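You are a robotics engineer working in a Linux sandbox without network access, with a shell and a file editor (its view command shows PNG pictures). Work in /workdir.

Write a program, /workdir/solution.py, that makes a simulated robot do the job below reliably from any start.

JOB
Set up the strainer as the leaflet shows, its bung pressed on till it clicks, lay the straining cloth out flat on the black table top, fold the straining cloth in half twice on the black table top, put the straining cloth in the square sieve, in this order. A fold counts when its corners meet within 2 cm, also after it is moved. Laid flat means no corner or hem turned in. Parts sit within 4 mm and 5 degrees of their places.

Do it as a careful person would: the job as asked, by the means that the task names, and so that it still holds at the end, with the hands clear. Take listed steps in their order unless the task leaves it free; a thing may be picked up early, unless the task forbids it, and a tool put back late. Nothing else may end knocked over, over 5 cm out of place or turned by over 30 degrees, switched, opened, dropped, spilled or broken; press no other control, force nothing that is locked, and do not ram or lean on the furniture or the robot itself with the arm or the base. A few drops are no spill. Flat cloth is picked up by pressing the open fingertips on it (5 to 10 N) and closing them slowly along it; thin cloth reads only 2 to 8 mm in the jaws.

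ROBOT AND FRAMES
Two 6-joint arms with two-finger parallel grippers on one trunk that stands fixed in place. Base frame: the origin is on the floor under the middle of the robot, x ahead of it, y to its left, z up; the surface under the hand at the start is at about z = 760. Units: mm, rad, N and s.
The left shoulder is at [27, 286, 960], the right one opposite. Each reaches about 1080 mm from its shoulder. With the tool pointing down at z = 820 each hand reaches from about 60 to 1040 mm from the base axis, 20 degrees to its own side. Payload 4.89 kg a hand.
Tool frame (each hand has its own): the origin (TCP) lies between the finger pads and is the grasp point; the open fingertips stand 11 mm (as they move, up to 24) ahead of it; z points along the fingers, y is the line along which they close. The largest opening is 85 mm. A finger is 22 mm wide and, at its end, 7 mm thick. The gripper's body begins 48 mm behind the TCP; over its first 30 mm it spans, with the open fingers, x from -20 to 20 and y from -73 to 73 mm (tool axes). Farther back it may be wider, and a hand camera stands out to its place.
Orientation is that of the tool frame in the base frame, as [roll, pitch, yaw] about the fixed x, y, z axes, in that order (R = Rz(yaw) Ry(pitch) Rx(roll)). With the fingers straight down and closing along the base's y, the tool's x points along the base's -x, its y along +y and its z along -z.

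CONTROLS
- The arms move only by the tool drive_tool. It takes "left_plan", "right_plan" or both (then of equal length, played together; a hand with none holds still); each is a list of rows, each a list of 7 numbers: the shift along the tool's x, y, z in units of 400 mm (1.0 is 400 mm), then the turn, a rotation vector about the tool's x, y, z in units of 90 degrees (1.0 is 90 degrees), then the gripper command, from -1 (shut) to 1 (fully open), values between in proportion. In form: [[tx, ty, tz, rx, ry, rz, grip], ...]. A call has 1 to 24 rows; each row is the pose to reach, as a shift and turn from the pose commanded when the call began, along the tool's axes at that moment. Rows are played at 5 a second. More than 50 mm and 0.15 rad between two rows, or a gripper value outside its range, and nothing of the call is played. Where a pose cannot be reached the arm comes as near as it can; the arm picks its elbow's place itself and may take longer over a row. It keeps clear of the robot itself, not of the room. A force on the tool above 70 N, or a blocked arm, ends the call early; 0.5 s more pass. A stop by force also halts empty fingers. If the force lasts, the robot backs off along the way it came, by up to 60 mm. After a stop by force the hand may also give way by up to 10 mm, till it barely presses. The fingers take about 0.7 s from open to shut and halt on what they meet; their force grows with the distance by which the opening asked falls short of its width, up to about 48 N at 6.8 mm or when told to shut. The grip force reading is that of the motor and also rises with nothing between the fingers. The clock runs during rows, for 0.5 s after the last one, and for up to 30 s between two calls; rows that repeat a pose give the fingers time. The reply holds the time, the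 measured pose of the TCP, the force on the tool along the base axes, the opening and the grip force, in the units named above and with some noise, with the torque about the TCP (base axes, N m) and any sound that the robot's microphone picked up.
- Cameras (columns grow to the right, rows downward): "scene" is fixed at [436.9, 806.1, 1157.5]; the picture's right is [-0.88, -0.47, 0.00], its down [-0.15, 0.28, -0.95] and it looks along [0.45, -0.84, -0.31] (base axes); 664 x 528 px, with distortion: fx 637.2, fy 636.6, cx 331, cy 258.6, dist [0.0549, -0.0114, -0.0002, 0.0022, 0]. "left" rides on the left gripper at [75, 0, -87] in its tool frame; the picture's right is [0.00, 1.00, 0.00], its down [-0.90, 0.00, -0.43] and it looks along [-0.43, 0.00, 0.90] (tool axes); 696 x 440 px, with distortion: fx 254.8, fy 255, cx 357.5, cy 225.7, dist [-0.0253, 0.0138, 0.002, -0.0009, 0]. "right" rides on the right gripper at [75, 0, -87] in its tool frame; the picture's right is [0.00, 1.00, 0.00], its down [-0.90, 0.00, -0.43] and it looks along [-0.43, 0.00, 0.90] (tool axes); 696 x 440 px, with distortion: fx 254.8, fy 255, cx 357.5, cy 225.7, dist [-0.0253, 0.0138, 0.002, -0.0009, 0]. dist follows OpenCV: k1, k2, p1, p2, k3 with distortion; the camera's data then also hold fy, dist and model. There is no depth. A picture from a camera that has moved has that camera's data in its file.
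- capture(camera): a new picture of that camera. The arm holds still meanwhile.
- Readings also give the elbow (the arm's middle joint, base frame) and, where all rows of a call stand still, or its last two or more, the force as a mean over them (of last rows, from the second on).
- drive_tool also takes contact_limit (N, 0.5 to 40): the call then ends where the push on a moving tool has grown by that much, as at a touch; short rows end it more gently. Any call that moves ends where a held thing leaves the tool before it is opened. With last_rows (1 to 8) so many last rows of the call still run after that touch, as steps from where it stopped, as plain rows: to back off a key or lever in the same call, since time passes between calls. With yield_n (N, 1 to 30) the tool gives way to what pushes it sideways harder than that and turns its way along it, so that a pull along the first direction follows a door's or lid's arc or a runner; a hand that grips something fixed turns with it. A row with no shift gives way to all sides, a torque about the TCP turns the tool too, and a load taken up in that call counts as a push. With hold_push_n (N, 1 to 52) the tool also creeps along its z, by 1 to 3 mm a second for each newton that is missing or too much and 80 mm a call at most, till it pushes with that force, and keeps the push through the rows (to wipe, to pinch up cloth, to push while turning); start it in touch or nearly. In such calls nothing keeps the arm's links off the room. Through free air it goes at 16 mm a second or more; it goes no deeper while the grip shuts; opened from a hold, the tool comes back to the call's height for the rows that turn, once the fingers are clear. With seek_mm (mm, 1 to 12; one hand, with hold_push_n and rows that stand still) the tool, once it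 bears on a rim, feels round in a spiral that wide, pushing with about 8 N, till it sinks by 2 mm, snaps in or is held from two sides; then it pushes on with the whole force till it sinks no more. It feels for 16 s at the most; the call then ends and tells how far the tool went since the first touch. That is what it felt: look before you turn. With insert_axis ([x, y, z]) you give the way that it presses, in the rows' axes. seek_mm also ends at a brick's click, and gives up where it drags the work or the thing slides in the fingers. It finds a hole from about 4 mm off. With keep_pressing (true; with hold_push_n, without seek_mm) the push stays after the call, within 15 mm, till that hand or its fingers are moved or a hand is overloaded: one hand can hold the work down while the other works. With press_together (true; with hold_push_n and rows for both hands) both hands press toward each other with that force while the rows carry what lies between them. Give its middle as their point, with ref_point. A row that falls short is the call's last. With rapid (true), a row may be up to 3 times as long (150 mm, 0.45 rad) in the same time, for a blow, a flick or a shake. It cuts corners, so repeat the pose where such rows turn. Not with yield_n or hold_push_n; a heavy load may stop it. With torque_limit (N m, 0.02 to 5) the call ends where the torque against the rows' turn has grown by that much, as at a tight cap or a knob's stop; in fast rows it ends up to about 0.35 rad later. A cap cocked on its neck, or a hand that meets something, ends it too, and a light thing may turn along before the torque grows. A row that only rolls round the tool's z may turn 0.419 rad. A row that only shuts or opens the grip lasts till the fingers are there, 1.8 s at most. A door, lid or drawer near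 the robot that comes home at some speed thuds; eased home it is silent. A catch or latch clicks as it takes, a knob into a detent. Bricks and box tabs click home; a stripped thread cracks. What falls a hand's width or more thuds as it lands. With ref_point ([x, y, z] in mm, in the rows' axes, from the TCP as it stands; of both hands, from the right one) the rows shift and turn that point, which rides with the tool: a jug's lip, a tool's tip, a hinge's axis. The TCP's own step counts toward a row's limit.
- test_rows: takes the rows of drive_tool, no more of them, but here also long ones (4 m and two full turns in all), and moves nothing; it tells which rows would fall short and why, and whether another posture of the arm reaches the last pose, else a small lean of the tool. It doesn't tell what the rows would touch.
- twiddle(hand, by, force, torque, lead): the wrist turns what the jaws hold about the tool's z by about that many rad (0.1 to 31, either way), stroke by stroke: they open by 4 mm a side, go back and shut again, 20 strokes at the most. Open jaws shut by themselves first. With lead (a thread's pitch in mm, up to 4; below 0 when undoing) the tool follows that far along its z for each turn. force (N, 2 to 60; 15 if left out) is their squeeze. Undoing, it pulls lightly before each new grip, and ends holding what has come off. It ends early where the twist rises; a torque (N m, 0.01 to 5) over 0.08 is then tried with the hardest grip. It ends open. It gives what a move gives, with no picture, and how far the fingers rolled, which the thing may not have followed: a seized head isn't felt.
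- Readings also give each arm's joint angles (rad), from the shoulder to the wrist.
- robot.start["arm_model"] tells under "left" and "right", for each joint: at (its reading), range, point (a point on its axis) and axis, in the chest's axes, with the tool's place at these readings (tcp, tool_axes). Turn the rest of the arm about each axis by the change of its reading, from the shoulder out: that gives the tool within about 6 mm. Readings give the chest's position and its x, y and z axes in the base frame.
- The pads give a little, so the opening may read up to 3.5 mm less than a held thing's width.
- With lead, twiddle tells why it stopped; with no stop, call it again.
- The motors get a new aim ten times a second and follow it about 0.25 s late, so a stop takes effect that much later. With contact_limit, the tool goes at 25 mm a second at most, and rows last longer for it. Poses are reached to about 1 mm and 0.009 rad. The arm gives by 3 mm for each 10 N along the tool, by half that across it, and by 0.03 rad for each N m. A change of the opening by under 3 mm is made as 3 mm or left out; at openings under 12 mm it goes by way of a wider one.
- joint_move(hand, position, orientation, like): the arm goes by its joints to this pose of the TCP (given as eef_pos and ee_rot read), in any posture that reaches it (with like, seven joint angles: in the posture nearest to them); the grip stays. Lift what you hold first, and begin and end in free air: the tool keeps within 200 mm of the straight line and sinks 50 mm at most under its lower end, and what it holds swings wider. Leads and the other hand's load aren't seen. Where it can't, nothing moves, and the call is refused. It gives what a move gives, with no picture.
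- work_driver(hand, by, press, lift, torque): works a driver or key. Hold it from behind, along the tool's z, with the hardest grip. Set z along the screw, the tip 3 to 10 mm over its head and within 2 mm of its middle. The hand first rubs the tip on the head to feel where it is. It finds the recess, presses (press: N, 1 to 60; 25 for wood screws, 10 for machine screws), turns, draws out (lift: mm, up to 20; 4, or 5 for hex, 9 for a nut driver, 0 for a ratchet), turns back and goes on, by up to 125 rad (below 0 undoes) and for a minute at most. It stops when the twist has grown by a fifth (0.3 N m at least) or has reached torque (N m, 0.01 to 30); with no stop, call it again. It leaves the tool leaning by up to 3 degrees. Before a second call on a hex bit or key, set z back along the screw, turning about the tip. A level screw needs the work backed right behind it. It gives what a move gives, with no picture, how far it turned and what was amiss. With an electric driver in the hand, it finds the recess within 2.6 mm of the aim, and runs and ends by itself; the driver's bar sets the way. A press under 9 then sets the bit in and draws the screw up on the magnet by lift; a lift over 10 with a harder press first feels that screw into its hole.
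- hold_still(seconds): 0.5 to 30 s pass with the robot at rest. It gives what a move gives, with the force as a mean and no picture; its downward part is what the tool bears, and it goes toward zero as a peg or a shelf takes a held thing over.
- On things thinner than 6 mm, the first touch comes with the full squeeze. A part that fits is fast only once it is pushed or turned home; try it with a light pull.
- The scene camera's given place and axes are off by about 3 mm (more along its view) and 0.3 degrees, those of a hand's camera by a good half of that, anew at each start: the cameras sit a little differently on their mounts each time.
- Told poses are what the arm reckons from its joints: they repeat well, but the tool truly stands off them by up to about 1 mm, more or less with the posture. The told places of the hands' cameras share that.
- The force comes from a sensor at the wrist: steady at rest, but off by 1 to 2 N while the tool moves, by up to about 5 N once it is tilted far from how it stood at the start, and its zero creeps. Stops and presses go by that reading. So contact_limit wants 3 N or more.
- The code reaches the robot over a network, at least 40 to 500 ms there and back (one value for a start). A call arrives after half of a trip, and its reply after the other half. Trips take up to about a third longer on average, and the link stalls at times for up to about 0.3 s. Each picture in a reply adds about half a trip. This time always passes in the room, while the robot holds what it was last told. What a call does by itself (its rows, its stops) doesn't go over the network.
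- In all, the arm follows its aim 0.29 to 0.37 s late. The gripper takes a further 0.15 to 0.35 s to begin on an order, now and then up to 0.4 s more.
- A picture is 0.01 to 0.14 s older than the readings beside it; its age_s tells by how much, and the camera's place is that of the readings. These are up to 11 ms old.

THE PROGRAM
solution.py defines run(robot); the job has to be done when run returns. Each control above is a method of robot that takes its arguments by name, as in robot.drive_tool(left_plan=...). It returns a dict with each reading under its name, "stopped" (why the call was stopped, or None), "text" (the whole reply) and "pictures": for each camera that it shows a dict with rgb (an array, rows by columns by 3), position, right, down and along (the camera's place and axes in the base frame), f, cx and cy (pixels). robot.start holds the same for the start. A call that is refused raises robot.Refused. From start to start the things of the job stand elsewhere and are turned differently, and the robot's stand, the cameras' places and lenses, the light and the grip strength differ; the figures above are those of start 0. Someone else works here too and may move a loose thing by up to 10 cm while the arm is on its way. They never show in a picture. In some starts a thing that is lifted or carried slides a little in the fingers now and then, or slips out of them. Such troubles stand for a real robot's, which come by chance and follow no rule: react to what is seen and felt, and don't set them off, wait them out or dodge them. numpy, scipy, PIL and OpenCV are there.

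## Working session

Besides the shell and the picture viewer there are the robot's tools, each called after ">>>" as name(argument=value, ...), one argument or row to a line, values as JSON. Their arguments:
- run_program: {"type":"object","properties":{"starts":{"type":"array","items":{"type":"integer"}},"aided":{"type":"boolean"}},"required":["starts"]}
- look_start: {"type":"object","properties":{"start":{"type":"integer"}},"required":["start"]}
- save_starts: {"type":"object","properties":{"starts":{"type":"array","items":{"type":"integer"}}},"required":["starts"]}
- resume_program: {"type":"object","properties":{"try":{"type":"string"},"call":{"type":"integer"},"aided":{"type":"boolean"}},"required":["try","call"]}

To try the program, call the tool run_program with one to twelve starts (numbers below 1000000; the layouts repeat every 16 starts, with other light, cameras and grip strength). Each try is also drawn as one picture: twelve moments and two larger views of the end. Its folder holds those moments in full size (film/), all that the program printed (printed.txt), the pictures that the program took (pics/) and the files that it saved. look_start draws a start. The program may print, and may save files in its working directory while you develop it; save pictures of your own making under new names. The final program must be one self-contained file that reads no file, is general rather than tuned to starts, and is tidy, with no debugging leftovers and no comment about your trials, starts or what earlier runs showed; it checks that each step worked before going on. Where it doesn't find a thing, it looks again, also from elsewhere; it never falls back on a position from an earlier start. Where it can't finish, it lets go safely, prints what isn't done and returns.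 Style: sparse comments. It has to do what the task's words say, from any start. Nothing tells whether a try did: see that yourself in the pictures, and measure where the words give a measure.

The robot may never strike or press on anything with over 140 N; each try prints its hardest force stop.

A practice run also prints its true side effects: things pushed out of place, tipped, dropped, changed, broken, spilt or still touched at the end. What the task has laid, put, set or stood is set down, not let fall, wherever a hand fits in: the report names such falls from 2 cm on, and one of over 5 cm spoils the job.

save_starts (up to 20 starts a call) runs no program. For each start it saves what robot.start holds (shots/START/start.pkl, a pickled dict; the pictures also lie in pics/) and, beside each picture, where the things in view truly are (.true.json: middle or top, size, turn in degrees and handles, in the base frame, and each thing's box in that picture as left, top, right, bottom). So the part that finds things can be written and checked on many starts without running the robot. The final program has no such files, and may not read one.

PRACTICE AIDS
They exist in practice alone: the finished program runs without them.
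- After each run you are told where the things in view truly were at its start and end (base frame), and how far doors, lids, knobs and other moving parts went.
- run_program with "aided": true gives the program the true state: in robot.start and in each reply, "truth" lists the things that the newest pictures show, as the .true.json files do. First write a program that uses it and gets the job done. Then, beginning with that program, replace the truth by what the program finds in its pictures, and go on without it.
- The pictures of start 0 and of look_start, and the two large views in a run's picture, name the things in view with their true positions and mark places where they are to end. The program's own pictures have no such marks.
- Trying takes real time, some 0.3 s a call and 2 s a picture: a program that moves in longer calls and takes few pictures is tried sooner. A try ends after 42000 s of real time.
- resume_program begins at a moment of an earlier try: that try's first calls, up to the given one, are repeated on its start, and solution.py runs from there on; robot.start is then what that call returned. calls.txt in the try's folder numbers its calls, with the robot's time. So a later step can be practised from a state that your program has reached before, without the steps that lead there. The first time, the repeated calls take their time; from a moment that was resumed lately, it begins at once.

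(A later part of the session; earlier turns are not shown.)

```bash
cd /workdir/dev; cat f_strainer.py z_dev.py m1.py
```

```text
# ---------------------------------------------------------------- the job

class Bench:
    """Finding things, and the grasps that all parts share."""

    def __init__(self, robot):
        self.table = Table()
        self.arms = Arms(robot, self.table)
        self.pan = None

    def overview(self, shift=0.0):
        views = []
        for x, lean in ((400.0, -0.1), (690.0, 0.0)):
            self.arms.move_all({h: [(at(self.arms.pos(h), max(self.arms.pos(h)[2], TABLE + 300)),),
                                    ([x + shift, y + shift, TABLE + 440], down(0, lean), 85.0)]
                                for h, y in zip(HANDS, (260, -210))}, 48.0)
            views += [self.arms.look(h) for h in HANDS]
        return views

    def survey(self):
        table = self.table
        for shift in (0.0, 60.0, -50.0):
            views = self.overview(shift)
            pan = search_pan(views)
            if pan is not None and table.find_top(views) and table.find_board(views) and table.find_leaflet(views):
                break
        else:
            raise GiveUp("the table, the pan, the board or the leaflet can't be seen")
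        self.set_pan(pan)
        table.trim_top()
        self.note_loose_things(views)
        return views

    def note_loose_things(self, views):
        table = self.table
        sieve = search_sieve(views, table.grid)
        if sieve is not None:
            self.mark_sieve(sieve)
        cloth = table.cloth_in(views)
        if cloth is not None:
            table.things["cloth"] = morph(cloth, cv2.MORPH_DILATE, 1), CLOTH_HEAP

    def set_pan(self, pose):
        self.pan = pose
        self.table.mark("pan", square(pose, pose[2], PAN_SIDE + 2), PAN_HEIGHT)

    def mark_sieve(self, pose):
        self.table.mark("sieve", square(pose, pose[3], SIEVE_SIDE + 2), pose[2] - TABLE + 2)

    def pan_point(self, x=0.0, y=0.0, z=0.0):
        return at(self.pan, TABLE) + turn(UP * self.pan[2]) @ [x, y, z]

    def calibrate_on_pan(self, far_views):
        """Measures the pan from several sides, and with it how the left camera sits on its hand."""
        arms = self.arms
        for _ in range(3):
            rim = self.pan_point(z=PAN_HEIGHT)
            radial = bearing(rim - arms.base["left"])
            views = [arms.inspect("left", rim, radial + h, height, ahead)
                     for h, height, ahead in ((0.1, 300, 50), (1.6, 250, 30), (-1.3, 260, 30), (-1.3, 170, 40))]
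            greys = [v.grey for v in views]
            pose, mount, share = fit_outline(views, greys, pan_outline, self.pan, [20, 20, 0.2, 1], 2,
                                             (9, 4, 2.5, 2), arms.mount["left"])
            notches = notch_evidence(views, pose)
            if share > 0.8 and abs(notches) > 1.5:
                both = fit_outline(views + far_views, greys + [v.grey for v in far_views], pan_outline, pose,
                                   [20, 20, 0.2, 1], 2, (2.5, 2), mount)
                if both[2] > 0.8 and norm(both[0][:2] - pose[:2]) < 1.5:
                    pose, mount = both[:2]
                pose[2] = wrap(pose[2] + (notches < 0) * np.pi / 2, np.pi)
                arms.mount["left"] = mount
                return self.set_pan(pose)
            far_views = self.overview()
            pose = search_pan(far_views)
            far_views = far_views[::2]
            if pose is not None:
                self.set_pan(pose)
        raise GiveUp("the pan can't be made out")

    def recheck_pan(self, view):
        """Follows small shifts of the pan; after a large one, finds it anew."""
        pose, _, share = fit_outline([view], [view.grey], pan_outline, self.pan, [3, 3, 0.03, 0.3], 2, (4, 2.5, 2))
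        if share < 0.6:
            raise PanMoved("the pan isn't where it was")
        self.set_pan(pose)

    def refind_pan(self):
        views = self.overview()
        pose = search_pan(views)
        if pose is not None:
            self.set_pan(pose)
        self.calibrate_on_pan(views[::2])

    def best_pose(self, hand, options, opening, without):
        """Of (position, rotation, merit) the best one that the hand reaches without touching anything else."""
        arms, points = self.arms, gripper_points(opening)
        maps = [self.table.heights(without, margin) for margin in (0, 6, 15)]
        best = None
        for p, R, merit, *rest in options:
            slack = min(arms.slack(hand, p, R), arms.slack(hand, p + UP * 110, R))
            clear = [arms.clearance(p, R, points, heights) > -1.5 for heights in maps]
            score = merit + min(slack, 40) / 40 + 3 * clear[0] + sum(clear)
            hard = arms.clearance(p, R, points, self.table.heights(without + ("cloth",))) if not clear[0] else 0
            if slack > 0 and hard > -1.5 and (best is None or score > best[0]):
                best = score, p, R, *rest
        return None if best is None else best[1:]

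    def grasp(self, hand, p, R, opening, shut, widths):
        """Goes down to p with the fingers open, shuts them, and checks that they hold something of that width."""
        arms = self.arms
        arms.travel(hand, p + UP * 32, R, opening)
        arms.settle(hand, p + UP * 32, R)
        touched = arms.move(hand, p, R, step=5.0, contact_limit=5)
        if touched and arms.pos(hand)[2] > p[2] + 4:
            arms.move(hand, p + UP * 50)
            raise Mishap("the fingers met something on the way down")
        if touched:
            arms.move(hand, arms.pos(hand) + UP * 0.8)
        arms.jaws(hand, shut)
        if not widths[0] < arms.width(hand) < widths[1]:
            arms.jaws(hand, opening)
            arms.move(hand, p + UP * 50)
            raise Mishap("the fingers didn't get hold of it")

    def let_go(self, hand, opening, rise=45.0):
        arms = self.arms
        arms.jaws(hand, opening)
        arms.load[hand] = np.zeros((0, 3))
        arms.move(hand, arms.pos(hand) + UP * rise, step=20.0)

    def set_down(self, hand, p, R, opening):
        """Lowers what the hand holds till it stands, about at the pose p, and lets go."""
        arms = self.arms
        arms.travel(hand, p + UP * 14, R, step=32.0)
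        arms.move(hand, p - UP * 8, R, step=4.0, contact_limit=4)
        self.let_go(hand, opening)

    def free_spot(self, radius, without, near):
        """The middle of a bare patch that both hands reach, as near to a place as may be."""
        grid, room = self.table.grid, self.table.room(without)
        reach = np.max([np.linalg.norm(grid.xy - self.arms.base[h][:2], axis=2) for h in HANDS], axis=0)
        score = np.minimum(room, radius) - 0.04 * np.linalg.norm(grid.xy - near[:2], axis=2)
        score -= np.maximum(reach - 780, 0) + np.maximum(330 - grid.xy[..., 0], 0)
        return grid.place(np.unravel_index(np.argmax(score), grid.shape))

    def recover(self):
        """After a mishap: sets down whatever a hand still holds, and lifts both hands clear."""
        arms = self.arms
        arms.rest()
        for hand in HANDS:
            try:
                if len(arms.load[hand]) and arms.width(hand) > 0.6 and arms.asked[hand] < arms.width(hand):
                    p, R = arms.pos(hand), arms.rot(hand)
                    middle = R @ arms.load[hand].mean(0)
                    spot = self.free_spot(150, (), p)
                    floor = TABLE - (arms.load[hand] @ R.T)[:, 2].min()
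                    self.set_down(hand, at(spot - middle[:2], floor), R, arms.width(hand) + 16)
            except Mishap as mishap:
                print("while setting down:", mishap)
            arms.load[hand] = np.zeros((0, 3))
            try:
                if arms.asked[hand] < 14:
                    arms.jaws(hand, arms.width(hand) + 14)
                arms.move(hand, at(arms.pos(hand), max(arms.pos(hand)[2], TABLE + 150)), step=25.0)
            except Mishap as mishap:
                print("while lifting clear:", mishap)

    def persist(self, what, step, tries):
        """Repeats a step till it reports that its work is done."""
        for _ in range(tries):
            try:
                if step():
                    print("done:", what)
                    return
            except Mishap as mishap:
                print(f"{what}: {mishap}")
                self.recover()
                self.sighting = None
                if isinstance(mishap, PanMoved):
                    self.refind_pan()
        raise GiveUp(f"no success with {what}")


class Strainer(Bench):
    """The leaflet's steps: bung, bars, sieve."""

    def __init__(self, robot):
        super().__init__(robot)
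        self.sighting = None
        self.filled = set()
        self.pressed = False

    def look_round(self):
        views = self.overview(np.random.uniform(-40, 40))
        self.note_loose_things(views)
        return views

    def nearer_hand(self, p, reach=860):
        return "left" if norm((p[:3] - self.arms.base["left"])[:2]) < reach or p[1] > -60 else "right"

    # ------------------------------------------------------------ bung

    def measure_bung(self, hand, near):
        radial = bearing(near - self.arms.base[hand])
        views = [self.arms.inspect(hand, near, radial, 230, 100)]
        outline = red_blob(views[0], near)
        if outline is not None:
            near = views[0].on_plane(outline.mean(0), near[2])
        views.append(self.arms.inspect(hand, near, radial, 180, 0))
        found = fit_bung(views, near) or fit_bung(views[1:], near)
        if found is None:
            raise Mishap("the bung isn't where it was")
        centre, axis = found
        if axis[2] > 0.5:
            return centre, -axis if shows_hole(views[1], centre, axis) else axis
        axis = axis * np.sign(axis @ (views[0].pos - centre))
        heading = bearing(-axis)
        view = self.arms.inspect(hand, centre, heading, 160, 100)
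        axis = axis * np.sign(axis @ (view.pos - centre))
        return centre, -axis if shows_hole(view, centre, axis) else axis

    def take_bung(self, hand, centre):
        options = []
        for heading in np.radians(np.arange(-180, 180, 15)):
            for lean in (0.0, 0.15, 0.3):
                R = down(heading, lean)
                lowest = tip_length(BUNG_SIZE) * np.cos(lean) + 11 * np.sin(lean)
                p = centre + UP * (lowest - 5)
                p -= toward(heading) * (p[2] - centre[2]) * np.tan(lean)
                swing = abs(wrap(heading - heading_of(self.arms.rot(hand))))
                options.append((p, R, -2 * lean - 0.15 * swing))
        pose = self.best_pose(hand, options, 40, ("bung",))
        if pose is None:
            raise Mishap("no way to reach the bung")
        self.grasp(hand, *pose, 40, 17, (19.5, 26))
        p, R = self.arms.pos(hand), self.arms.rot(hand)
        held = R.T @ (centre - p) * [1, 0, 1]
        self.arms.load[hand] = held + box_corners((-12, 12), (-12, 12), (-12, 12)) @ R
        return held

    def press_bung(self, held):
        """Sets the held bung on the nipple and pushes till it clicks."""
        arms = self.arms
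        grip = arms.rot("left")
        nipple = self.pan_point(z=NIPPLE_TOP + BUNG_SIZE / 2)
        options = []
        for swing in np.radians(np.arange(-180, 180, 15)):
            R = turn(UP * swing) @ grip
            options.append((nipple - R @ held, R, -0.2 * abs(wrap(heading_of(R) - bearing(nipple - arms.base["left"])))))
        pose = self.best_pose("left", options, 40, ("pan",))
        if pose is None:
            raise Mishap("no way to reach the nipple")
        p, R = pose
        arms.travel("left", p + UP * 130, R, step=36.0)
        self.recheck_pan(arms.look("left"))
        p = self.pan_point(z=NIPPLE_TOP + BUNG_SIZE / 2) - R @ held
        arms.move("left", p + UP * 8, R, step=30.0)
        arms.settle("left", p + UP * 8, R)
        arms.sounds = ""
        arms.move("left", p - UP * 16, R, step=3.0, contact_limit=6)
        print("touch", arms.pos("left") - p, arms.force("left"))
        arms.load["left"] = np.zeros((0, 3))
        if not self.clicked():
            arms.play({"left": [(arms.pos("left"), arms.rot("left"), 0.0)] * 12},
                      hold_push_n=26, seek_mm=4, insert_axis=(R.T @ -UP).tolist())
        print("pushed", arms.pos("left") - p, arms.force("left"))
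        self.let_go("left", 40, 70)

    def clicked(self):
        return "snap" in self.arms.sounds or "click" in self.arms.sounds

    def push_bung_home(self, centre):
        """Presses on the bung's top with the shut fingertips."""
        arms = self.arms
        top = centre + UP * (BUNG_SIZE / 2 + tip_length(0))
        options = [(top, down(h), -abs(wrap(h - heading_of(arms.rot("left"))))) for h in np.radians(np.arange(0, 360, 15))]
        pose = self.best_pose("left", options, 0, ("pan",))
        if pose is None:
            raise Mishap("no way to reach the nipple")
        arms.travel("left", top + UP * 60, pose[1], 0.0)
        arms.move("left", top + UP * 6, pose[1], step=25.0)
        arms.settle("left", top + UP * 6, pose[1])
        arms.move("left", top - UP * 8, pose[1], step=3.0, contact_limit=6)
        arms.play({"left": [(arms.pos("left"), arms.rot("left"), 0.0)] * 15}, hold_push_n=52)
        print("pressed", arms.pos("left") - top, arms.force("left"))
        arms.move("left", top + UP * 60, step=20.0)

    def fit_bung_step(self):
        if self.sighting is None:
            self.sighting = search_bung(self.look_round(), self.table.grid)
            if self.sighting is None:
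                return False
        near, self.sighting = self.sighting, None
        hand = self.nearer_hand(near)
        centre, axis = self.measure_bung(hand, near)
        print("bung", centre, axis, centre - self.pan_point())
        if norm((centre - self.pan_point())[:2]) < 3 and axis[2] > 0.5:
            seated = centre[2] < TABLE + BUNG_SEAT + 3.5
            if seated and (self.clicked() or self.pressed):
                return True
            self.push_bung_home(centre)
            self.pressed = True
        else:
            self.press_bung(self.take_bung(hand, centre))
        self.sighting = self.pan_point(z=BUNG_SEAT)
        return False

    # ------------------------------------------------------------ bars

    def seat(self, notch):
        return self.pan_point(0, NOTCHES[notch], NOTCH_FLOOR + BAR_HEIGHT / 2)

    def loose_bars(self, views, z):
        found = [b for v in views for b in search_bars(v, z)]
        near = [b for b in found if self.table.grid.value(self.table.top, b)[0]]
        return [b for b in near if all(norm(b[:2] - self.seat(n)[:2]) > 25 for n in self.filled)]

    def measure_bar(self, hand, near):
        """Looks at a bar from straight above and from its side."""
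        arms = self.arms
        radial = bearing(near[:3] - arms.base[hand])
        across = radial + wrap(near[3] + np.pi / 2 - radial, np.pi)
        views = [arms.inspect(hand, near[:3], across, 215, 100)]
        found = search_bars(views[0], near[2], near[:2] - 260, near[:2] + 260)
< truncated lines 326-338 >
... on a bar: off its middle, so that the camera sees the nearer head."""
        for flip in (0, np.pi):
            frame = bar_frame(pose) @ turn(UP * flip)
            for lean in (0.0, 0.15):
                R = frame @ down(0, lean)
                lowest = tip_length(BAR_WIDTH) * np.cos(lean) + 11 * np.sin(lean)
                z = lowest - BAR_HEIGHT / 2 + 1.5
                yield pose[:3] + frame @ [-42 - z * np.tan(lean), 0, z], R, -4 * lean, frame

    def take_bar(self, hand, pose):
        grip = self.best_pose(hand, self.bar_grips(pose), 30, ("board", "bar", "pan"))
        if grip is None:
            return None
        p, R, frame = grip
        self.grasp(hand, p, R, 30, 0, (7, 13))
        p, now = self.arms.pos(hand), self.arms.rot(hand)
        centre, frame = now.T @ (pose[:3] - p) * [1, 0, 1], R.T @ frame
        self.arms.load[hand] = centre + box_corners(np.linspace(-121, 121, 13), (-10, 10), (-6, 5)) @ frame.T
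        self.arms.move(hand, p + UP * 30, step=15.0)
        return centre, frame

    def bar_in_hand(self, view, centre, frame):
        """The held bar's middle and axes in the tool's frame, as the picture shows them."""
        p, R = self.arms.pos("left"), self.arms.rot("left")
        axis = R @ frame[:, 0]
        start = np.r_[p + R @ centre, bearing(axis), -np.arcsin(axis[2])]
        pose, _, share = fit_outline([view], [whiteness(view)], bar_outline, start, [4, 4, 1.5, 0.02, 0.03], 3, (14, 7, 3, 2))
        print("in hand", R.T @ (pose[:3] - p) - centre, np.degrees(pose[3:] - start[3:]), share)
        if share < 0.7:
            return centre, frame
        return R.T @ (pose[:3] - p) * [1, 0, 1], R.T @ bar_frame(np.r_[pose[:3], start[3], pose[4]])

    def insert_bar(self, notch, centre, frame):
        arms = self.arms
        centre, frame = self.bar_in_hand(arms.look("left"), centre, frame)

        def tool_pose(flip, along=0.0, aside=0.0, swing=0.0):
            target = turn(UP * (self.pan[2] + flip + swing))
            R = target @ frame.T
            return self.seat(notch) + target @ [along, aside, 0] - R @ centre, R

        def ease(flip):
            p, R = tool_pose(flip)
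            slack = min(arms.slack("left", p, R), arms.slack("left", p + UP * 130, R))
            return min(slack, 40) - 4 * abs(wrap(heading_of(R) - heading_of(arms.rot("left"))))

        flip = max((0, np.pi), key=ease)
        p, R = tool_pose(flip)
        arms.travel("left", p + UP * 120, R, step=36.0)
        self.recheck_pan(arms.look("left"))
        above = PAN_HEIGHT - NOTCH_FLOOR + 4
        for nudge in ((0, 0, 0), (0, 1, 0), (0, -1, 0), (2, 0, 0), (-2, 0, 0), (0, 0.6, 0.008), (0, -0.6, -0.008),
                      (0, 0.6, -0.008), (0, -0.6, 0.008), (0, 2, 0), (0, -2, 0)):
            p, R = tool_pose(flip, *nudge)
            arms.move("left", p + UP * above, R, step=30.0)
            arms.settle("left", p + UP * above, R)
            arms.move("left", p - UP * 4, R, step=3.0, contact_limit=3.5)
            print("insert", nudge, arms.pos("left") - p, arms.force("left"), arms.torque("left"))
            if arms.pos("left")[2] < p[2] + 4:
                self.let_go("left", 22, 50)
                return
            arms.move("left", arms.pos("left") + UP * 5)
        raise Mishap("the bar doesn't go into its notches")

    def seated_bars(self):
        """Which notches hold a bar, going by two pictures of the pan."""
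        radial = bearing(self.pan_point() - self.arms.base["left"])
        across = radial + wrap(self.pan[2] + np.pi / 2 - radial, np.pi)
        views = [self.arms.inspect("left", self.pan_point(z=PAN_HEIGHT), across, 260, ahead) for ahead in (100, 10)]
        self.recheck_pan(views[1])
        seated = set()
        for notch in range(3):
            start = np.r_[self.seat(notch), self.pan[2], 0]
            pose, _, share = fit_outline(views, [whiteness(v) for v in views], bar_outline, start,
                                         [3, 3, 5, 0.02, 0.05], 3, (4, 2.5, 2))
            print("seated?", notch, pose - start, share)
            if share > 0.55 and norm(pose[:3] - start[:3]) < 4.5 and abs(pose[4]) < 0.03:
                seated.add(notch)
        return seated

    def fit_bars_step(self):
        arms, table = self.arms, self.table
        if len(self.filled) == 3:
            self.filled = self.seated_bars()
            return len(self.filled) == 3
        if self.sighting is None:
            board = table.grid.xy[table.things["board"][0]]
            near = at(board[board[:, 0] < board[:, 0].min() + 200].mean(0), TABLE + RAIL_HEIGHT)
            bars = self.loose_bars([arms.inspect("right", near, 0.0, 330, 60)], TABLE + RAIL_HEIGHT + BAR_HEIGHT / 2)
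            if not bars:
                self.filled = self.seated_bars()
                if len(self.filled) == 3:
                    return True
                bars = self.loose_bars(self.look_round(), TABLE + 12)
            if not bars:
                return False
            self.sighting = min(bars, key=lambda b: b[0])
        near, self.sighting = self.sighting, None
        hand = self.nearer_hand(near, 800)
        pose = self.measure_bar(hand, near)
        held = self.take_bar(hand, pose)
        if held is None:
            raise Mishap("no way to reach the bar")
        if hand == "left":
            notch = min(set(range(3)) - self.filled)
            self.insert_bar(notch, *held)
            self.filled.add(notch)
            return False
        spot = at(self.free_spot(135, (), at(arms.base["left"] + arms.base["right"], 0) / 2 + [450, 0, 0]), TABLE + BAR_HEIGHT / 2)
        yaw = np.pi / 2 * np.sign(wrap(bearing(arms.rot(hand) @ held[1][:, 0])))
        R = turn(UP * yaw) @ held[1].T
        self.set_down(hand, spot - R @ held[0], R, 30)
        self.sighting = np.r_[spot, yaw, 0]
        return False

    # ------------------------------------------------------------ sieve

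    def measure_sieve(self, hand, near):
        arms = self.arms
        radial = bearing(near[:3] - arms.base[hand])
        views = [arms.inspect(hand, near[:3], radial, 300, 90)]
        found = search_sieve(views, self.table.grid)
        if found is None:
            raise Mishap("the sieve isn't where it was")
        if norm(found[:2] - near[:2]) > 25:
            near = found
        views.append(arms.inspect(hand, near[:3], radial + 0.8, 240, 10))
        pose, _, share = fit_outline(views, [v.tint(1) * 200 for v in views], sieve_outline, near,
                                     [20, 20, 15, 0.2, 0.05, 0.05, 0.7], 2, (16, 8, 4, 2.5))
        print("sieve", pose, share)
        if share < 0.6:
            raise Mishap("the sieve can't be made out")
        self.mark_sieve(pose)
        return pose

    def sieve_grips(self, pose):
        """Tool poses on the middle of each wall, with the sieve's axes seen from that wall."""
        for wall in range(4):
            frame = sieve_frame(pose) @ turn(UP * wall * np.pi / 2)
            for heading in (np.pi / 2, -np.pi / 2):
                p = pose[:3] + frame @ [SIEVE_SIDE / 2 - SIEVE_WALL / 2, 0, tip_length(0) - SIEVE_BITE]
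                yield p, frame @ down(heading), frame

    def take_sieve(self, hand, pose):
        """Grips the wall from which the sieve can be brought to its next place."""
        options = []
        for p, R, frame in self.sieve_grips(pose):
            held = R.T @ (pose[:3] - p), R.T @ frame
            ahead = self.sieve_target(hand, *held)
            if ahead is not None:
                options.append((p, R, ahead[2] - 0.15 * abs(wrap(heading_of(R) - heading_of(ahead[1]))), held))
        grip = self.best_pose(hand, options, 30, ("sieve", "board", "pan"))
        if grip is None:
            return None
        p, R, (centre, frame) = grip
        self.grasp(hand, p, R, 30, 0, (0.4, 8))
        print("sieve width", self.arms.width(hand))
        centre = centre + R.T @ (p - self.arms.pos(hand)) * [1, 0, 1]
        edge = np.linspace(-105, 105, 8)
        self.arms.load[hand] = centre + box_corners(edge, edge, (-SIEVE_HEIGHT - 6, 0)) @ frame.T
        del self.table.things["sieve"]
        self.arms.move(hand, self.arms.pos(hand) + UP * 35, step=12.0)
        return centre, frame

    def sieve_target(self, hand, centre, frame):
        """The best tool pose, and its merit, for setting the sieve down: in the pan, or where the left hand gets at it."""
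        arms = self.arms
        if hand == "left":
            place, yaw = self.pan_point(z=NOTCH_FLOOR + BAR_HEIGHT + SIEVE_HEIGHT), self.pan[2]
        else:
            place, yaw = at(self.free_spot(150, ("sieve",), np.array([480.0, 0.0])), TABLE + SIEVE_HEIGHT), 0.0
        heights, points = self.table.heights(("pan", "sieve", "cloth"), 12), gripper_points(30)
        options = []
        for k in range(4):
            R = turn(UP * (yaw + k * np.pi / 2)) @ frame.T
            p = place - R @ centre
            slack = min(arms.slack(hand, p, R), arms.slack(hand, p + UP * 110, R))
            if slack > 0 and arms.clearance(p, R, points, heights) > 0:
                options.append((p, R, min(slack, 60) / 60 - norm((p - arms.base[hand])[:2]) / 1000))
        return max(options, key=lambda o: o[2]) if options else None

    def sieve_in_hand(self, view, centre, frame):
        p, R = self.arms.pos("left"), self.arms.rot("left")
        axes = R @ frame
        start = np.r_[p + R @ centre, bearing(axes[:, 0]), -axes[1, 2], axes[0, 2], SIEVE_SIDE]
        pose, _, share = fit_outline([view], [view.tint(1) * 200], sieve_outline, start,
                                     [4, 4, 6, 0.02, 0.06, 0.06, 0.3], 2, (16, 8, 4, 2.5))
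        print("sieve in hand", R.T @ (pose[:3] - p) - centre, np.degrees(pose[3:6] - start[3:6]), share)
        return centre, frame

    def insert_sieve(self, centre, frame):
        arms = self.arms
        centre, frame = self.sieve_in_hand(arms.look("left"), centre, frame)
        p, R, _ = self.sieve_target("left", centre, frame)
        arms.travel("left", p + UP * 40, R, step=30.0)
        centre, frame = self.sieve_in_hand(arms.look("left"), centre, frame)
        above = PAN_HEIGHT - NOTCH_FLOOR - BAR_HEIGHT + 10
        for nudge in ((0, 0), (3, 0), (-3, 0), (0, 3), (0, -3), (3, 3), (-3, -3), (3, -3), (-3, 3)):
            q = p + R @ [*nudge, 0]
            arms.move("left", q + UP * above, R, step=20.0)
            arms.settle("left", q + UP * above, R)
            arms.move("left", q - UP * 4, R, step=3.0, contact_limit=5)
            print("insert", nudge, arms.pos("left") - q, arms.force("left"), arms.torque("left"))
            if arms.pos("left")[2] < q[2] + 4:
                self.let_go("left", 18, 50)
                return
            arms.move("left", arms.pos("left") + UP * 5)
        raise Mishap("the sieve doesn't go into the pan")

    def fit_sieve_step(self):
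        if self.sighting is None:
            self.sighting = search_sieve(self.look_round(), self.table.grid)
            if self.sighting is None:
                return False
        near, self.sighting = self.sighting, None
        hand = self.nearer_hand(near, 800)
        pose = self.measure_sieve(hand, near)
        place = self.pan_point(z=NOTCH_FLOOR + BAR_HEIGHT + SIEVE_HEIGHT)
        print("sieve off", pose[:3] - place, np.degrees(wrap(pose[3] - self.pan[2], np.pi / 2)))
        if norm(pose[:2] - place[:2]) < 3.5 and abs(pose[2] - place[2]) < 4 and norm(pose[4:6]) < 0.025:
            self.sieve = pose
            return True
        held = self.take_sieve(hand, pose)
        if held is None:
            raise Mishap("no way to reach the sieve")
        if hand == "left":
            self.insert_sieve(*held)
            self.sighting = np.r_[place, self.pan[2], 0, 0, SIEVE_SIDE]
        else:
            p, R, _ = self.sieve_target(hand, *held)
            self.set_down(hand, p, R, 30)
            self.sighting = np.r_[p + R @ held[0], 0, 0, 0, SIEVE_SIDE]
        self.mark_sieve(self.sighting)
        return False

    def set_up(self):
        views = self.survey()
        self.calibrate_on_pan(views[::2])
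        print("pan", self.pan, self.arms.mount)
        self.sighting = search_bung(views, self.table.grid)
        self.persist("the bung", self.fit_bung_step, 8)
        self.persist("the bars", self.fit_bars_step, 20)
        self.sighting = search_sieve(views, self.table.grid)
        self.persist("the sieve", self.fit_sieve_step, 10)



import pickle, builtins, traceback, time, os, re
np.set_printoptions(precision=2, suppress=True, linewidth=200)
_S = {"t": 0.0, "n": 0, "meta": [], "calls": 0}
_m = re.search(r"start(\d+)", os.getcwd())
START = int(_m.group(1)) if _m else -1

def print(*a, **k):
    with open("log.txt", "a") as f:
        builtins.print(f"[{_S['calls']} {_S['t']:.0f}s p{_S['n']}]", *a, file=f)

class Spy:
    def __init__(self, robot):
        self._r, self.start, self.Refused = robot, robot.start, robot.Refused
        self.truth = robot.start.get("truth")
        if "arm_model" not in self.start or "left_eef_pos" not in self.start:
            self.start = dict(self.hold_still(seconds=0.5))
            self.start["arm_model"] = {"left": {"point": [[60, 420, 0]]}, "right": {"point": [[60, -420, 0]]}}
    def __getattr__(self, name):
        f = getattr(self._r, name)
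        def call(**k):
            r = f(**k)
            _S["calls"] += 1
            _S["t"] = r.get("time", _S["t"])
            if name == "capture":
                self.truth = r.get("truth"); self.pic = r["pictures"][k["camera"]]
            extra = [l for l in r["text"].split("\n") if not l.startswith(("left_", "right_", "chest", "time", "taken")) and "as much as was" not in l and "joints allow" not in l]
            if extra: print("   >>", " | ".join(extra)[:300])
            return r
        return call

_look = Arms.look
def _look2(self, camera):
    v = _look(self, camera)
    _S["n"] += 1
    pic = {k: x for k, x in self.robot.pic.items() if k != "rgb"}
    _S["meta"].append(dict(pic=pic, cam=camera, opening=self.width(camera) if camera in HANDS else None, mount=self.mount.get(camera),
                           truth=self.robot.truth, call=_S["calls"], tag=_S.pop("tag", None), now={k: x for k, x in self.now.items() if k not in ("pictures", "text", "truth", "arm_model")}))
    pickle.dump(_S["meta"], open("meta.pkl", "wb"))
    v.truth = self.robot.truth
    for t in v.truth or []:
        if t["name"] == "straining cloth" and _S.get("cloth"):
            K = np.array(t["own_corners"])
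            print("   truth", K.astype(int).tolist(), t["top_z"], t["lies_open"], np.linalg.norm(K - np.roll(K, -1, 0), axis=1).astype(int))
    return v
Arms.look = _look2

def run(robot):
    try:
        main(Spy(robot))
    except BaseException:
        print(traceback.format_exc())
        builtins.print(traceback.format_exc().splitlines()[-1])


def main(robot):
    job = Strainer(robot)
    job.set_up()
```

```bash
cd /workdir/dev; cat exp1.py m2.py m3.py m4.py v1.py t.py
```

```text
class X(Bench):
    peek = True
    shut = 0.0
    def corners(self, tag=None, camera="scene"):
        _S["tag"] = tag
        if tag: print("==", tag)
        v = self.arms.look(camera)
        return np.array([t for t in v.truth if t["name"] == "straining cloth"][0]["own_corners"])

    def over(self, tag, c, hand="left", height=330):
        a = self.arms
        a.park(OTHER[hand])
        a.travel(hand, at(c, TABLE + height - 87) + [10, 0, 0], down(), 85.0)
        return self.corners(tag, hand)

    def touch_pose(self, q, R, opening):
        edge = 11 * np.clip(-R[2, 0] / 0.3, -1, 1)
        return at(q, TABLE) - R @ [edge, 0, tip_length(opening)] + UP * (11 - abs(edge)) * abs(R[2, 0])

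    def approach(self, grips):
        a = self.arms
        a.move_all({h: a.route(h, self.touch_pose(q, R, g) + UP * 60, R, g) for h, (q, R, g) in grips.items()})
        a.move_all({h: [(self.touch_pose(q, R, g) + UP * 14, R)] for h, (q, R, g) in grips.items()}, 25.0)

    def pinch(self, grips, drift=None, push=7, rate=4.0):
        a = self.arms
        a.move_all({h: [(self.touch_pose(q, R, g) - UP * 8, R)] for h, (q, R, g) in grips.items()}, 4.0, contact_limit=4)
        paths = {}
        for h, (q, R, g) in grips.items():
            p = a.pos(h)
            gs = [g] * 4 + list(np.arange(g - rate, 12.5, -rate)) + [self.shut] * 5
            d = np.zeros(3) if drift is None else drift[h]
            paths[h] = [(p + d * (g - x) / g + R[:, 0] * 0.3 * (k % 2) * (k < len(gs) - 2), R, x) for k, x in enumerate(gs)]
        a.play(paths, hold_push_n=push, insert_axis=(R.T @ -UP).tolist())
        for h in grips: print("pinch", h, a.pos(h), a.width(h), a.now[h + "_grasp_force"], a.force(h))
        a.move_all({h: [(a.pos(h) + UP * 8,)] for h in grips})
        return all(a.width(h) > 0.3 for h in grips)

    def release(self, hands, g=30, spread=False):
        a = self.arms
        if spread:
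            a.move_all({h: [(a.pos(h) - UP * 15,)] for h in hands}, 4.0, contact_limit=4)
            gs = (0, 0, 0, *np.arange(13, g + 1, 4), g, g, g)
            a.play({h: [(a.pos(h) + a.rot(h)[:, 0] * 0.3 * (k % 2), a.rot(h), x) for k, x in enumerate(gs)] for h in hands}, hold_push_n=spread)
            print("spread", [(a.width(h), a.force(h)) for h in hands])
        else:
            a.play({h: [(a.pos(h), a.rot(h), x) for x in (14, g, g)] for h in hands})
        a.move_all({h: [(a.pos(h) + UP * 70,)] for h in hands}, 15.0)

    def corner_grip(self, K, i, inward, depth=30, g=50, hand="left"):
        heading = bearing(inward)
        q = K[i, :2] + unit(inward[:2]) * depth
        if abs(wrap(heading - self.arms.azimuth(hand, at(q, 790), down()))) > 2.6:
            heading += np.pi
        return q, down(heading), g

    def hang_one(self, hand, K, i, start, end):
        a = self.arms
        centre = np.array([t for t in self.arms.robot.truth if t["name"] == "straining cloth"][0]["centre"])
        grip = self.corner_grip(K, i, centre - K[i], 22, 50, hand)
        self.approach({hand: grip})
        if not self.pinch({hand: grip}):
            raise Mishap("empty")
        R = down(bearing(start - end))
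        a.move(hand, at((a.pos(hand) + start) / 2, TABLE + 250), R, step=30.0)
        a.move(hand, at(start, TABLE + 440), step=30.0)
        self.corners("hang")
        a.move_all({hand: [(at(start + (end - start) * 0.9, TABLE + 60),), (at(end, TABLE + 30),)]}, 25.0)
        self.release([hand])

    def lift_pair(self, grips, middle, v, height):
        """v: the way the hands will go when laying"""
        a = self.arms
        self.approach(grips)
        d = unit(at(grips["right"][0] - grips["left"][0], 0))
        if not self.pinch(grips, {"left": d * 12, "right": -d * 12}):
            raise Mishap("empty")
        n = np.cross(UP, v) * np.sign(np.cross(UP, v)[1])
        span = min(norm(a.pos("left") - a.pos("right")), 230)
        span = max(span, 170)
        a.move_all({h: [(a.pos(h) + UP * 50 + s * unit(a.pos("right") - a.pos("left")) * 5,)] for h, s in zip(HANDS, (1, -1))}, 20.0)
        Rs = {}
        for h, s in zip(HANDS, (1, -1)):
            Rs[h] = down(bearing(-s * n - v))
        a.move_all({h: [(at(middle + s * n * span / 2, TABLE + height), Rs[h])] for h, s in zip(HANDS, (1, -1))}, 25.0)
        hit = a.move_all({h: [(at(middle + s * n * 215, TABLE + height), Rs[h])] for h, s in zip(HANDS, (1, -1))}, 3.0, contact_limit=3.5)
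        span = norm(a.pos("left") - a.pos("right"))
        print("stretch", hit, span, a.force("left"), a.force("right"), a.width("left"), a.width("right"))
        return n, span, Rs

    def lay_pair(self, middle, end, n, span, Rs, height, drag=30, low=30, spread=False, g=30):
        a = self.arms
        v = unit(end - middle)
        ways = {h: [(at(middle + s * n * span / 2, TABLE + height), Rs[h]),
                    (at(end - v * drag + s * n * span / 2, TABLE + low + 15), Rs[h]),
                    (at(end + s * n * span / 2, TABLE + low), Rs[h])] for h, s in zip(HANDS, (1, -1))}
        a.move_all(ways, 18.0)
        print("laid", a.force("left"), a.force("right"))
        self.corners("laid")
        self.release(HANDS, g, spread)

    def pair(self, K, i, j, inward, depth=28, g=50):
        if K[i, 1] < K[j, 1]:
            i, j = j, i
        return {"left": self.corner_grip(K, i, inward(i), depth, g, "left"), "right": self.corner_grip(K, j, inward(j), depth, g, "right")}

    def drag(self, moves, push=4, g=0.0):
        """moves: {hand: (from, to)}"""
        a = self.arms
        grips = {}
        for h, (q, r) in moves.items():
            heading = bearing(np.array(q) - np.array(r))
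            if abs(wrap(heading - a.azimuth(h, at(q, 790), down()))) > 2.6: heading += np.pi
            grips[h] = (q, down(heading), g)
        self.approach(grips)
        a.move_all({h: [(self.touch_pose(q, R, g) - UP * 8, R)] for h, (q, R, g) in grips.items()}, 4.0, contact_limit=4)
        n = int(max(norm(r[:2] - q[:2]) for q, r in moves.values()) / 3) + 1
        a.play({h: [(a.pos(h) + at(r[:2] - q[:2], 0) * f, a.rot(h), g) for f in np.r_[0, 0, np.linspace(0, 1, n + 1)]] for h, (q, r) in moves.items()}, hold_push_n=push)
        print("drag", [a.force(h) for h in moves])
        a.move_all({h: [(a.pos(h) + UP * 50,)] for h in moves}, 15.0)

    def fold(self, grips, ends, u, apex=0.9, low=6, g=24, after=0.0):
        """grips {hand:(q,R,g)}; ends {hand:(q,R)}: where the fingertips end"""
        a = self.arms
        self.approach(grips)
        drift = {h: u * g[2] / 2 for h, g in grips.items()}
        if not self.pinch(grips, drift):
            raise Mishap("empty")
        ways = {}
        for h in grips:
            R0, (q1, R1) = a.rot(h), ends[h]
            t0 = a.pos(h) + R0[:, 2] * 24
            t1 = at(q1, TABLE + low + 11 * abs(R1[2, 0]) + 8 * abs(R1[2, 1]))
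            rv = Rotation.from_matrix(R1 @ R0.T).as_rotvec()
            L = norm((t1 - t0)[:2]) / 2
            ways[h] = []
            for f in np.linspace(0, 1, 25)[1:]:
                R = turn(rv * np.clip(f * 1.25, 0, 1)) @ R0
                hump = 0.5 * (1 - abs(2 * f - 1)) + 0.5 * np.sin(np.pi * f)
                ways[h].append((t0 + (t1 - t0) * f + UP * hump * apex * L - R[:, 2] * 24, R, self.shut))
        a.play({h: w[:12] for h, w in ways.items()})
        self.corners("mid") if self.peek else None
        a.play({h: w[12:] for h, w in ways.items()})
        print("end", [a.force(h) for h in grips], [a.pos(h) - ways[h][-1][0] for h in grips])
        self.corners("laid") if self.peek else None
        a.play({h: [(a.pos(h), a.rot(h), x) for x in (14, g, g)] for h in grips})
        a.move_all({h: [(a.pos(h) - a.rot(h)[:, 2] * 45 + u * after,), (a.pos(h) - a.rot(h)[:, 2] * 45 + UP * 60 + u * after,)] for h in grips}, 15.0)

def gaps(K, pairs):
    print("GAPS", [(K[i] - K[j]).astype(int).tolist() for i, j in pairs])

def inwards(K, k):
    return unit(unit((K[(k + 1) % 4] - K[k]) * [1, 1, 0]) + unit((K[k - 1] - K[k]) * [1, 1, 0]))

def main(robot):
    _S["cloth"] = True
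    job = X(robot); a = job.arms
    K = job.corners("start")
    s = np.array([0, 28., 0])
    job.drag({"left": (K[2] + inwards(K, 2) * 38, K[2] + inwards(K, 2) * 38 + s * 0.8), "right": (K[3] + inwards(K, 3) * 38, K[3] + inwards(K, 3) * 38 + s * 1.5)})
    K = job.corners("s")
    for i, j in ((3, 1), (2, 0), (3, 1)):
        d = unit((K[i] - K[j]) * [1, 1, 0])
        job.drag({"left": (K[i] - d * 38, K[i] - d * 28), "right": (K[j] + d * 38, K[j] + d * 28)})
        K = job.corners("s")
    K = job.over("sheet", [505, 30], height=380)

def pat(job, h, q, force):
    a = job.arms
    a.travel(h, at(q, TABLE + 24 + 40), down(), 0.0)
    a.move(h, at(q, TABLE + 20), step=5.0, contact_limit=3)
    a.play({h: [(a.pos(h), a.rot(h), 0.0)] * 12}, hold_push_n=force)
    a.move(h, a.pos(h) + UP * 50, step=15.0)

def main(robot):
    _S["cloth"] = True
    job = X(robot); a = job.arms
    K = job.corners("start")
    a.park("left")
    lean, g, job.shut = {1: (0.5, 60, 0.0), 2: (0.85, 38, 0.0), 3: (0.5, 38, 4.0)}[VAR]
    A, B = (K[0] + K[1]) / 2, (K[2] + K[3]) / 2
    u = unit((B - A) * [1, 1, 0]); axis = np.cross(-u, UP); w = np.cross(u, UP)
    A = A + u * min(0, (K[0] - A) @ u, (K[1] - A) @ u)
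    along = 72
    R = down(bearing(w))
    job.fold({"right": (A + u * (g / 2 - 4) + w * along, R, g)}, {"right": (B - u * (g - 7) + w * along, turn(axis * lean) @ R)}, u, apex=0.85, low=10)
    a.move("right", [470, 140, TABLE + 180], R, 85.0)
    K = job.corners("fold2", "right")
    pat(job, "right", K[1] + w * 12 - u * 10, 20)
    K = job.corners("s")

def main(robot):
    _S["cloth"] = True
    job = X(robot); a = job.arms
    K = job.corners("start")
    a.park("left")
    R = down(0)
    for x in (408, 470, 530):
        a.travel("right", [x, 175, TABLE + 24 + 40], R, 0.0)
        if VAR == 1:
            a.move("right", [x, 175, TABLE + 24 + 10], step=10.0, contact_limit=4)
            print("sweep from", a.pos("right"), a.force("right"))
            a.move("right", a.pos("right") + [0, 58, 0], step=6.0)
        else:
            a.move("right", [x, 195, TABLE + 24 + 30], step=10.0)
            a.move("right", [x, 195, TABLE + 24], step=4.0, contact_limit=3)
            p = a.pos("right")
            print("wipe from", a.pos("right"), a.force("right"))
            a.play({"right": [(p + [0, y, 0], R, 0.0) for y in np.arange(0, 31, 3.)]}, hold_push_n=2)
        a.move("right", a.pos("right") + UP * 40, step=20.0)
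        K = job.corners("s")
    a.move("right", [470, 140, TABLE + 180], R, 85.0)
    K = job.corners("fold2", "right")
    if VAR == 1:
        o = toward(np.radians(-46)); q = np.array([552., 72, 0]) - o * 24; g = 68; L = 200; half = 112; inset = 24; yaw = np.radians(-36); R = down(bearing(o)); flip = 0
    else:
        o = toward(np.radians(134)); q = K.mean(0) - o * 28; g = 76; L = 200; half = 112; inset = 28; yaw = np.radians(144); R = down(bearing(-o)); flip = np.pi
    grip = {"right": (q, R, g)}
    job.approach(grip)
    if not job.pinch(grip): raise Mishap("empty")
    p = a.pos("right")
    a.move_all({"right": [(p - o * 30 + UP * 60,), (p - o * L * 0.7 + UP * (L + 60),)]}, 15.0)
    job.corners("mid")
    o = toward(yaw); R = down(yaw - flip)
    c = np.array([766., -334, 772])
    a.move("right", c - o * (half - 20) + UP * (L + 60), R, step=25.0)
    e = c + o * (half - inset)
    a.move_all({"right": [(c - o * (half - 20) + UP * (L + 30),), (e - o * 12 + UP * 55,), (e + UP * 32,)]}, 10.0)
    job.corners("laid")
    a.move("right", a.pos("right") - UP * 15, step=4.0, contact_limit=4)
    p = a.pos("right")
    a.play({"right": [(p + R[:, 0] * 0.3 * (k % 2), R, x) for k, x in enumerate((0, 0, 0, *np.arange(13, 46, 4), 46, 46, 46))]}, hold_push_n=3)
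    a.move("right", a.pos("right") + UP * 80, step=15.0)
    K = job.over("fold2", [756, -334], "right", height=260)
    gaps(K, [(0, 2), (1, 2), (3, 2)])
VAR = 1
import sys,glob,json,pickle,time
sys.path.insert(0,'/workdir/dev')
for _f in sorted(glob.glob('/workdir/dev/[a-y]_*.py')): exec(compile(open(_f).read(),_f,'exec'))
from mont import mont
np.set_printoptions(precision=2,suppress=True,linewidth=200)
def load(f,mount=None,opening=85):
    d=pickle.load(open(f,'rb'))
    pic,r=d[0],d[1]
    if len(d)>2:
        opening=d[2]
        if mount is None: mount=d[3]
    v=View(pic,None if pic['rgb'].shape[0]==528 else opening,mount);v.reply=r
    return v
def things(r,name): return [t for t in r['truth'] if t['name']==name and 'centre' in t]
def bgr(v): return v.rgb[...,::-1].copy()
def dots(im,px,col=(0,0,255),r=1):
    for p in np.atleast_2d(px):
        if np.isfinite(p).all(): cv2.circle(im,(int(p[0]*16),int(p[1]*16)),r*16,col,-1,cv2.LINE_AA,4)
    return im
class Run:
    def __init__(s,d):
        s.d=d if '/' in d else glob.glob(f'/workdir/runs/{d}')[0]
        s.meta=pickle.load(open(s.d+'/meta.pkl','rb'));s.files=sorted(glob.glob(s.d+'/pics/*.png'),key=lambda f:int(f.split('/')[-1].split('_')[0]))[-len(s.meta):]
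    def __len__(s): return len(s.meta)
    def __getitem__(s,n):
        n=n-1 if n>0 else n
        m=s.meta[n];pic=dict(m['pic']);pic['rgb']=cv2.imread(s.files[n])[...,::-1]
        v=View(pic,m['opening'],m['mount']);v.meta=m;v.truth=m['truth'];return v
    def show(s,ns,out='/workdir/tmp/a.png',cols=3,scale=.7):
        ims=[]
        for n in ns:
            im=cv2.imread(s.files[n-1 if n>0 else n]);cv2.putText(im,f'p{n}',(5,22),0,.8,(0,255,255),2);ims.append(im)
        mont(ims,out,cols,scale)
def topview(v,c,half=230,step=1.6,z=762):
    g=Grid((c[0]-half,c[1]-half),(c[0]+half,c[1]+half),step)
    im=np.ascontiguousarray(v.sample(v.rgb,g.plane(z))[::-1,::-1,::-1])
    to=lambda xy:(np.array(g.shape)-1-g.cell(xy))[...,::-1]
    return im,to
def sheet(pattern,tags,out='/workdir/tmp/a.png',cols=6,half=230,step=1.8,centre=None):
    ims=[]
    runs=sorted(glob.glob('/workdir/runs/'+pattern),key=lambda d:(d.split('/')[-1][:3],int(d.split('start')[-1])))
    for tag in tags:
        for d in runs:
            r=Run(d)
            for n,m in enumerate(r.meta):
                if m.get('tag')==tag:
                    v=r[n+1];t=[t for t in (v.truth or []) if t['name']=='straining cloth']
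                    if m['cam']=='scene':
                        c=v.project(np.array(t[0]['centre'])).astype(int);s=int(half/step)
                        im=cv2.getRectSubPix(bgr(v),(2*s,2*s),(float(c[0]),float(c[1])))
                    else:
                        im,to=topview(v,t[0]['centre'] if t else centre,half,step)
                        for i,k in enumerate(t[0]['own_corners'] if t else []):
                            p=to(v.on_plane(v.project(np.array(k)),762));dots(im,p,(0,0,255),2);cv2.putText(im,str(i),(int(p[0])+3,int(p[1])-3),0,.45,(255,0,0),1)
                    cv2.putText(im,f"{d.split('start')[-1]} {tag} p{n+1}",(3,14),0,.45,(0,255,255),1);ims.append(im)
    mont(ims,out,cols,1)
```

```bash
cd /workdir/dev; sed -n 318,345p f_strainer.py; ls ../runs | tail -20; nproc; free -g
```

```text
    def measure_bar(self, hand, near):
        """Looks at a bar from straight above and from its side."""
        arms = self.arms
        radial = bearing(near[:3] - arms.base[hand])
        across = radial + wrap(near[3] + np.pi / 2 - radial, np.pi)
        views = [arms.inspect(hand, near[:3], across, 215, 100)]
        found = search_bars(views[0], near[2], near[:2] - 260, near[:2] + 260)
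        if not found:
            raise Mishap("the bar isn't where it was")
        pose = min(found, key=lambda b: norm(b[:2] - near[:2]))
        views.append(arms.inspect(hand, pose[:3], across, 190, 0))
        pose, _, share = fit_outline(views, [whiteness(v) for v in views], bar_outline, pose,
                                     [20, 20, 15, 0.2, 0.1], 3, (12, 6, 3, 2))
        print("bar", pose, share)
        if share < 0.6:
            raise Mishap("the bar can't be made out")
        return pose

    def bar_grips(self, pose):
        """Tool poses on a bar: off its middle, so that the camera sees the nearer head."""
        for flip in (0, np.pi):
            frame = bar_frame(pose) @ turn(UP * flip)
            for lean in (0.0, 0.15):
                R = frame @ down(0, lean)
                lowest = tip_length(BAR_WIDTH) * np.cos(lean) + 11 * np.sin(lean)
                z = lowest - BAR_HEIGHT / 2 + 1.5
                yield pose[:3] + frame @ [-42 - z * np.tan(lean), 0, z], R, -4 * lean, frame
011_start81
012_start17
013_start17
014_start17
015_start17
016_start17
017_start17
018_start17
019_start17
020_start17
021_start17
022_start17
023_start17
024_start17
025_start17
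026_start17
027_start17
028_start17
029_start17
030_start17
2
               total        used        free      shared  buff/cache   available
Mem:               3           0           3           0           0           3
Swap:              0           0           0
```

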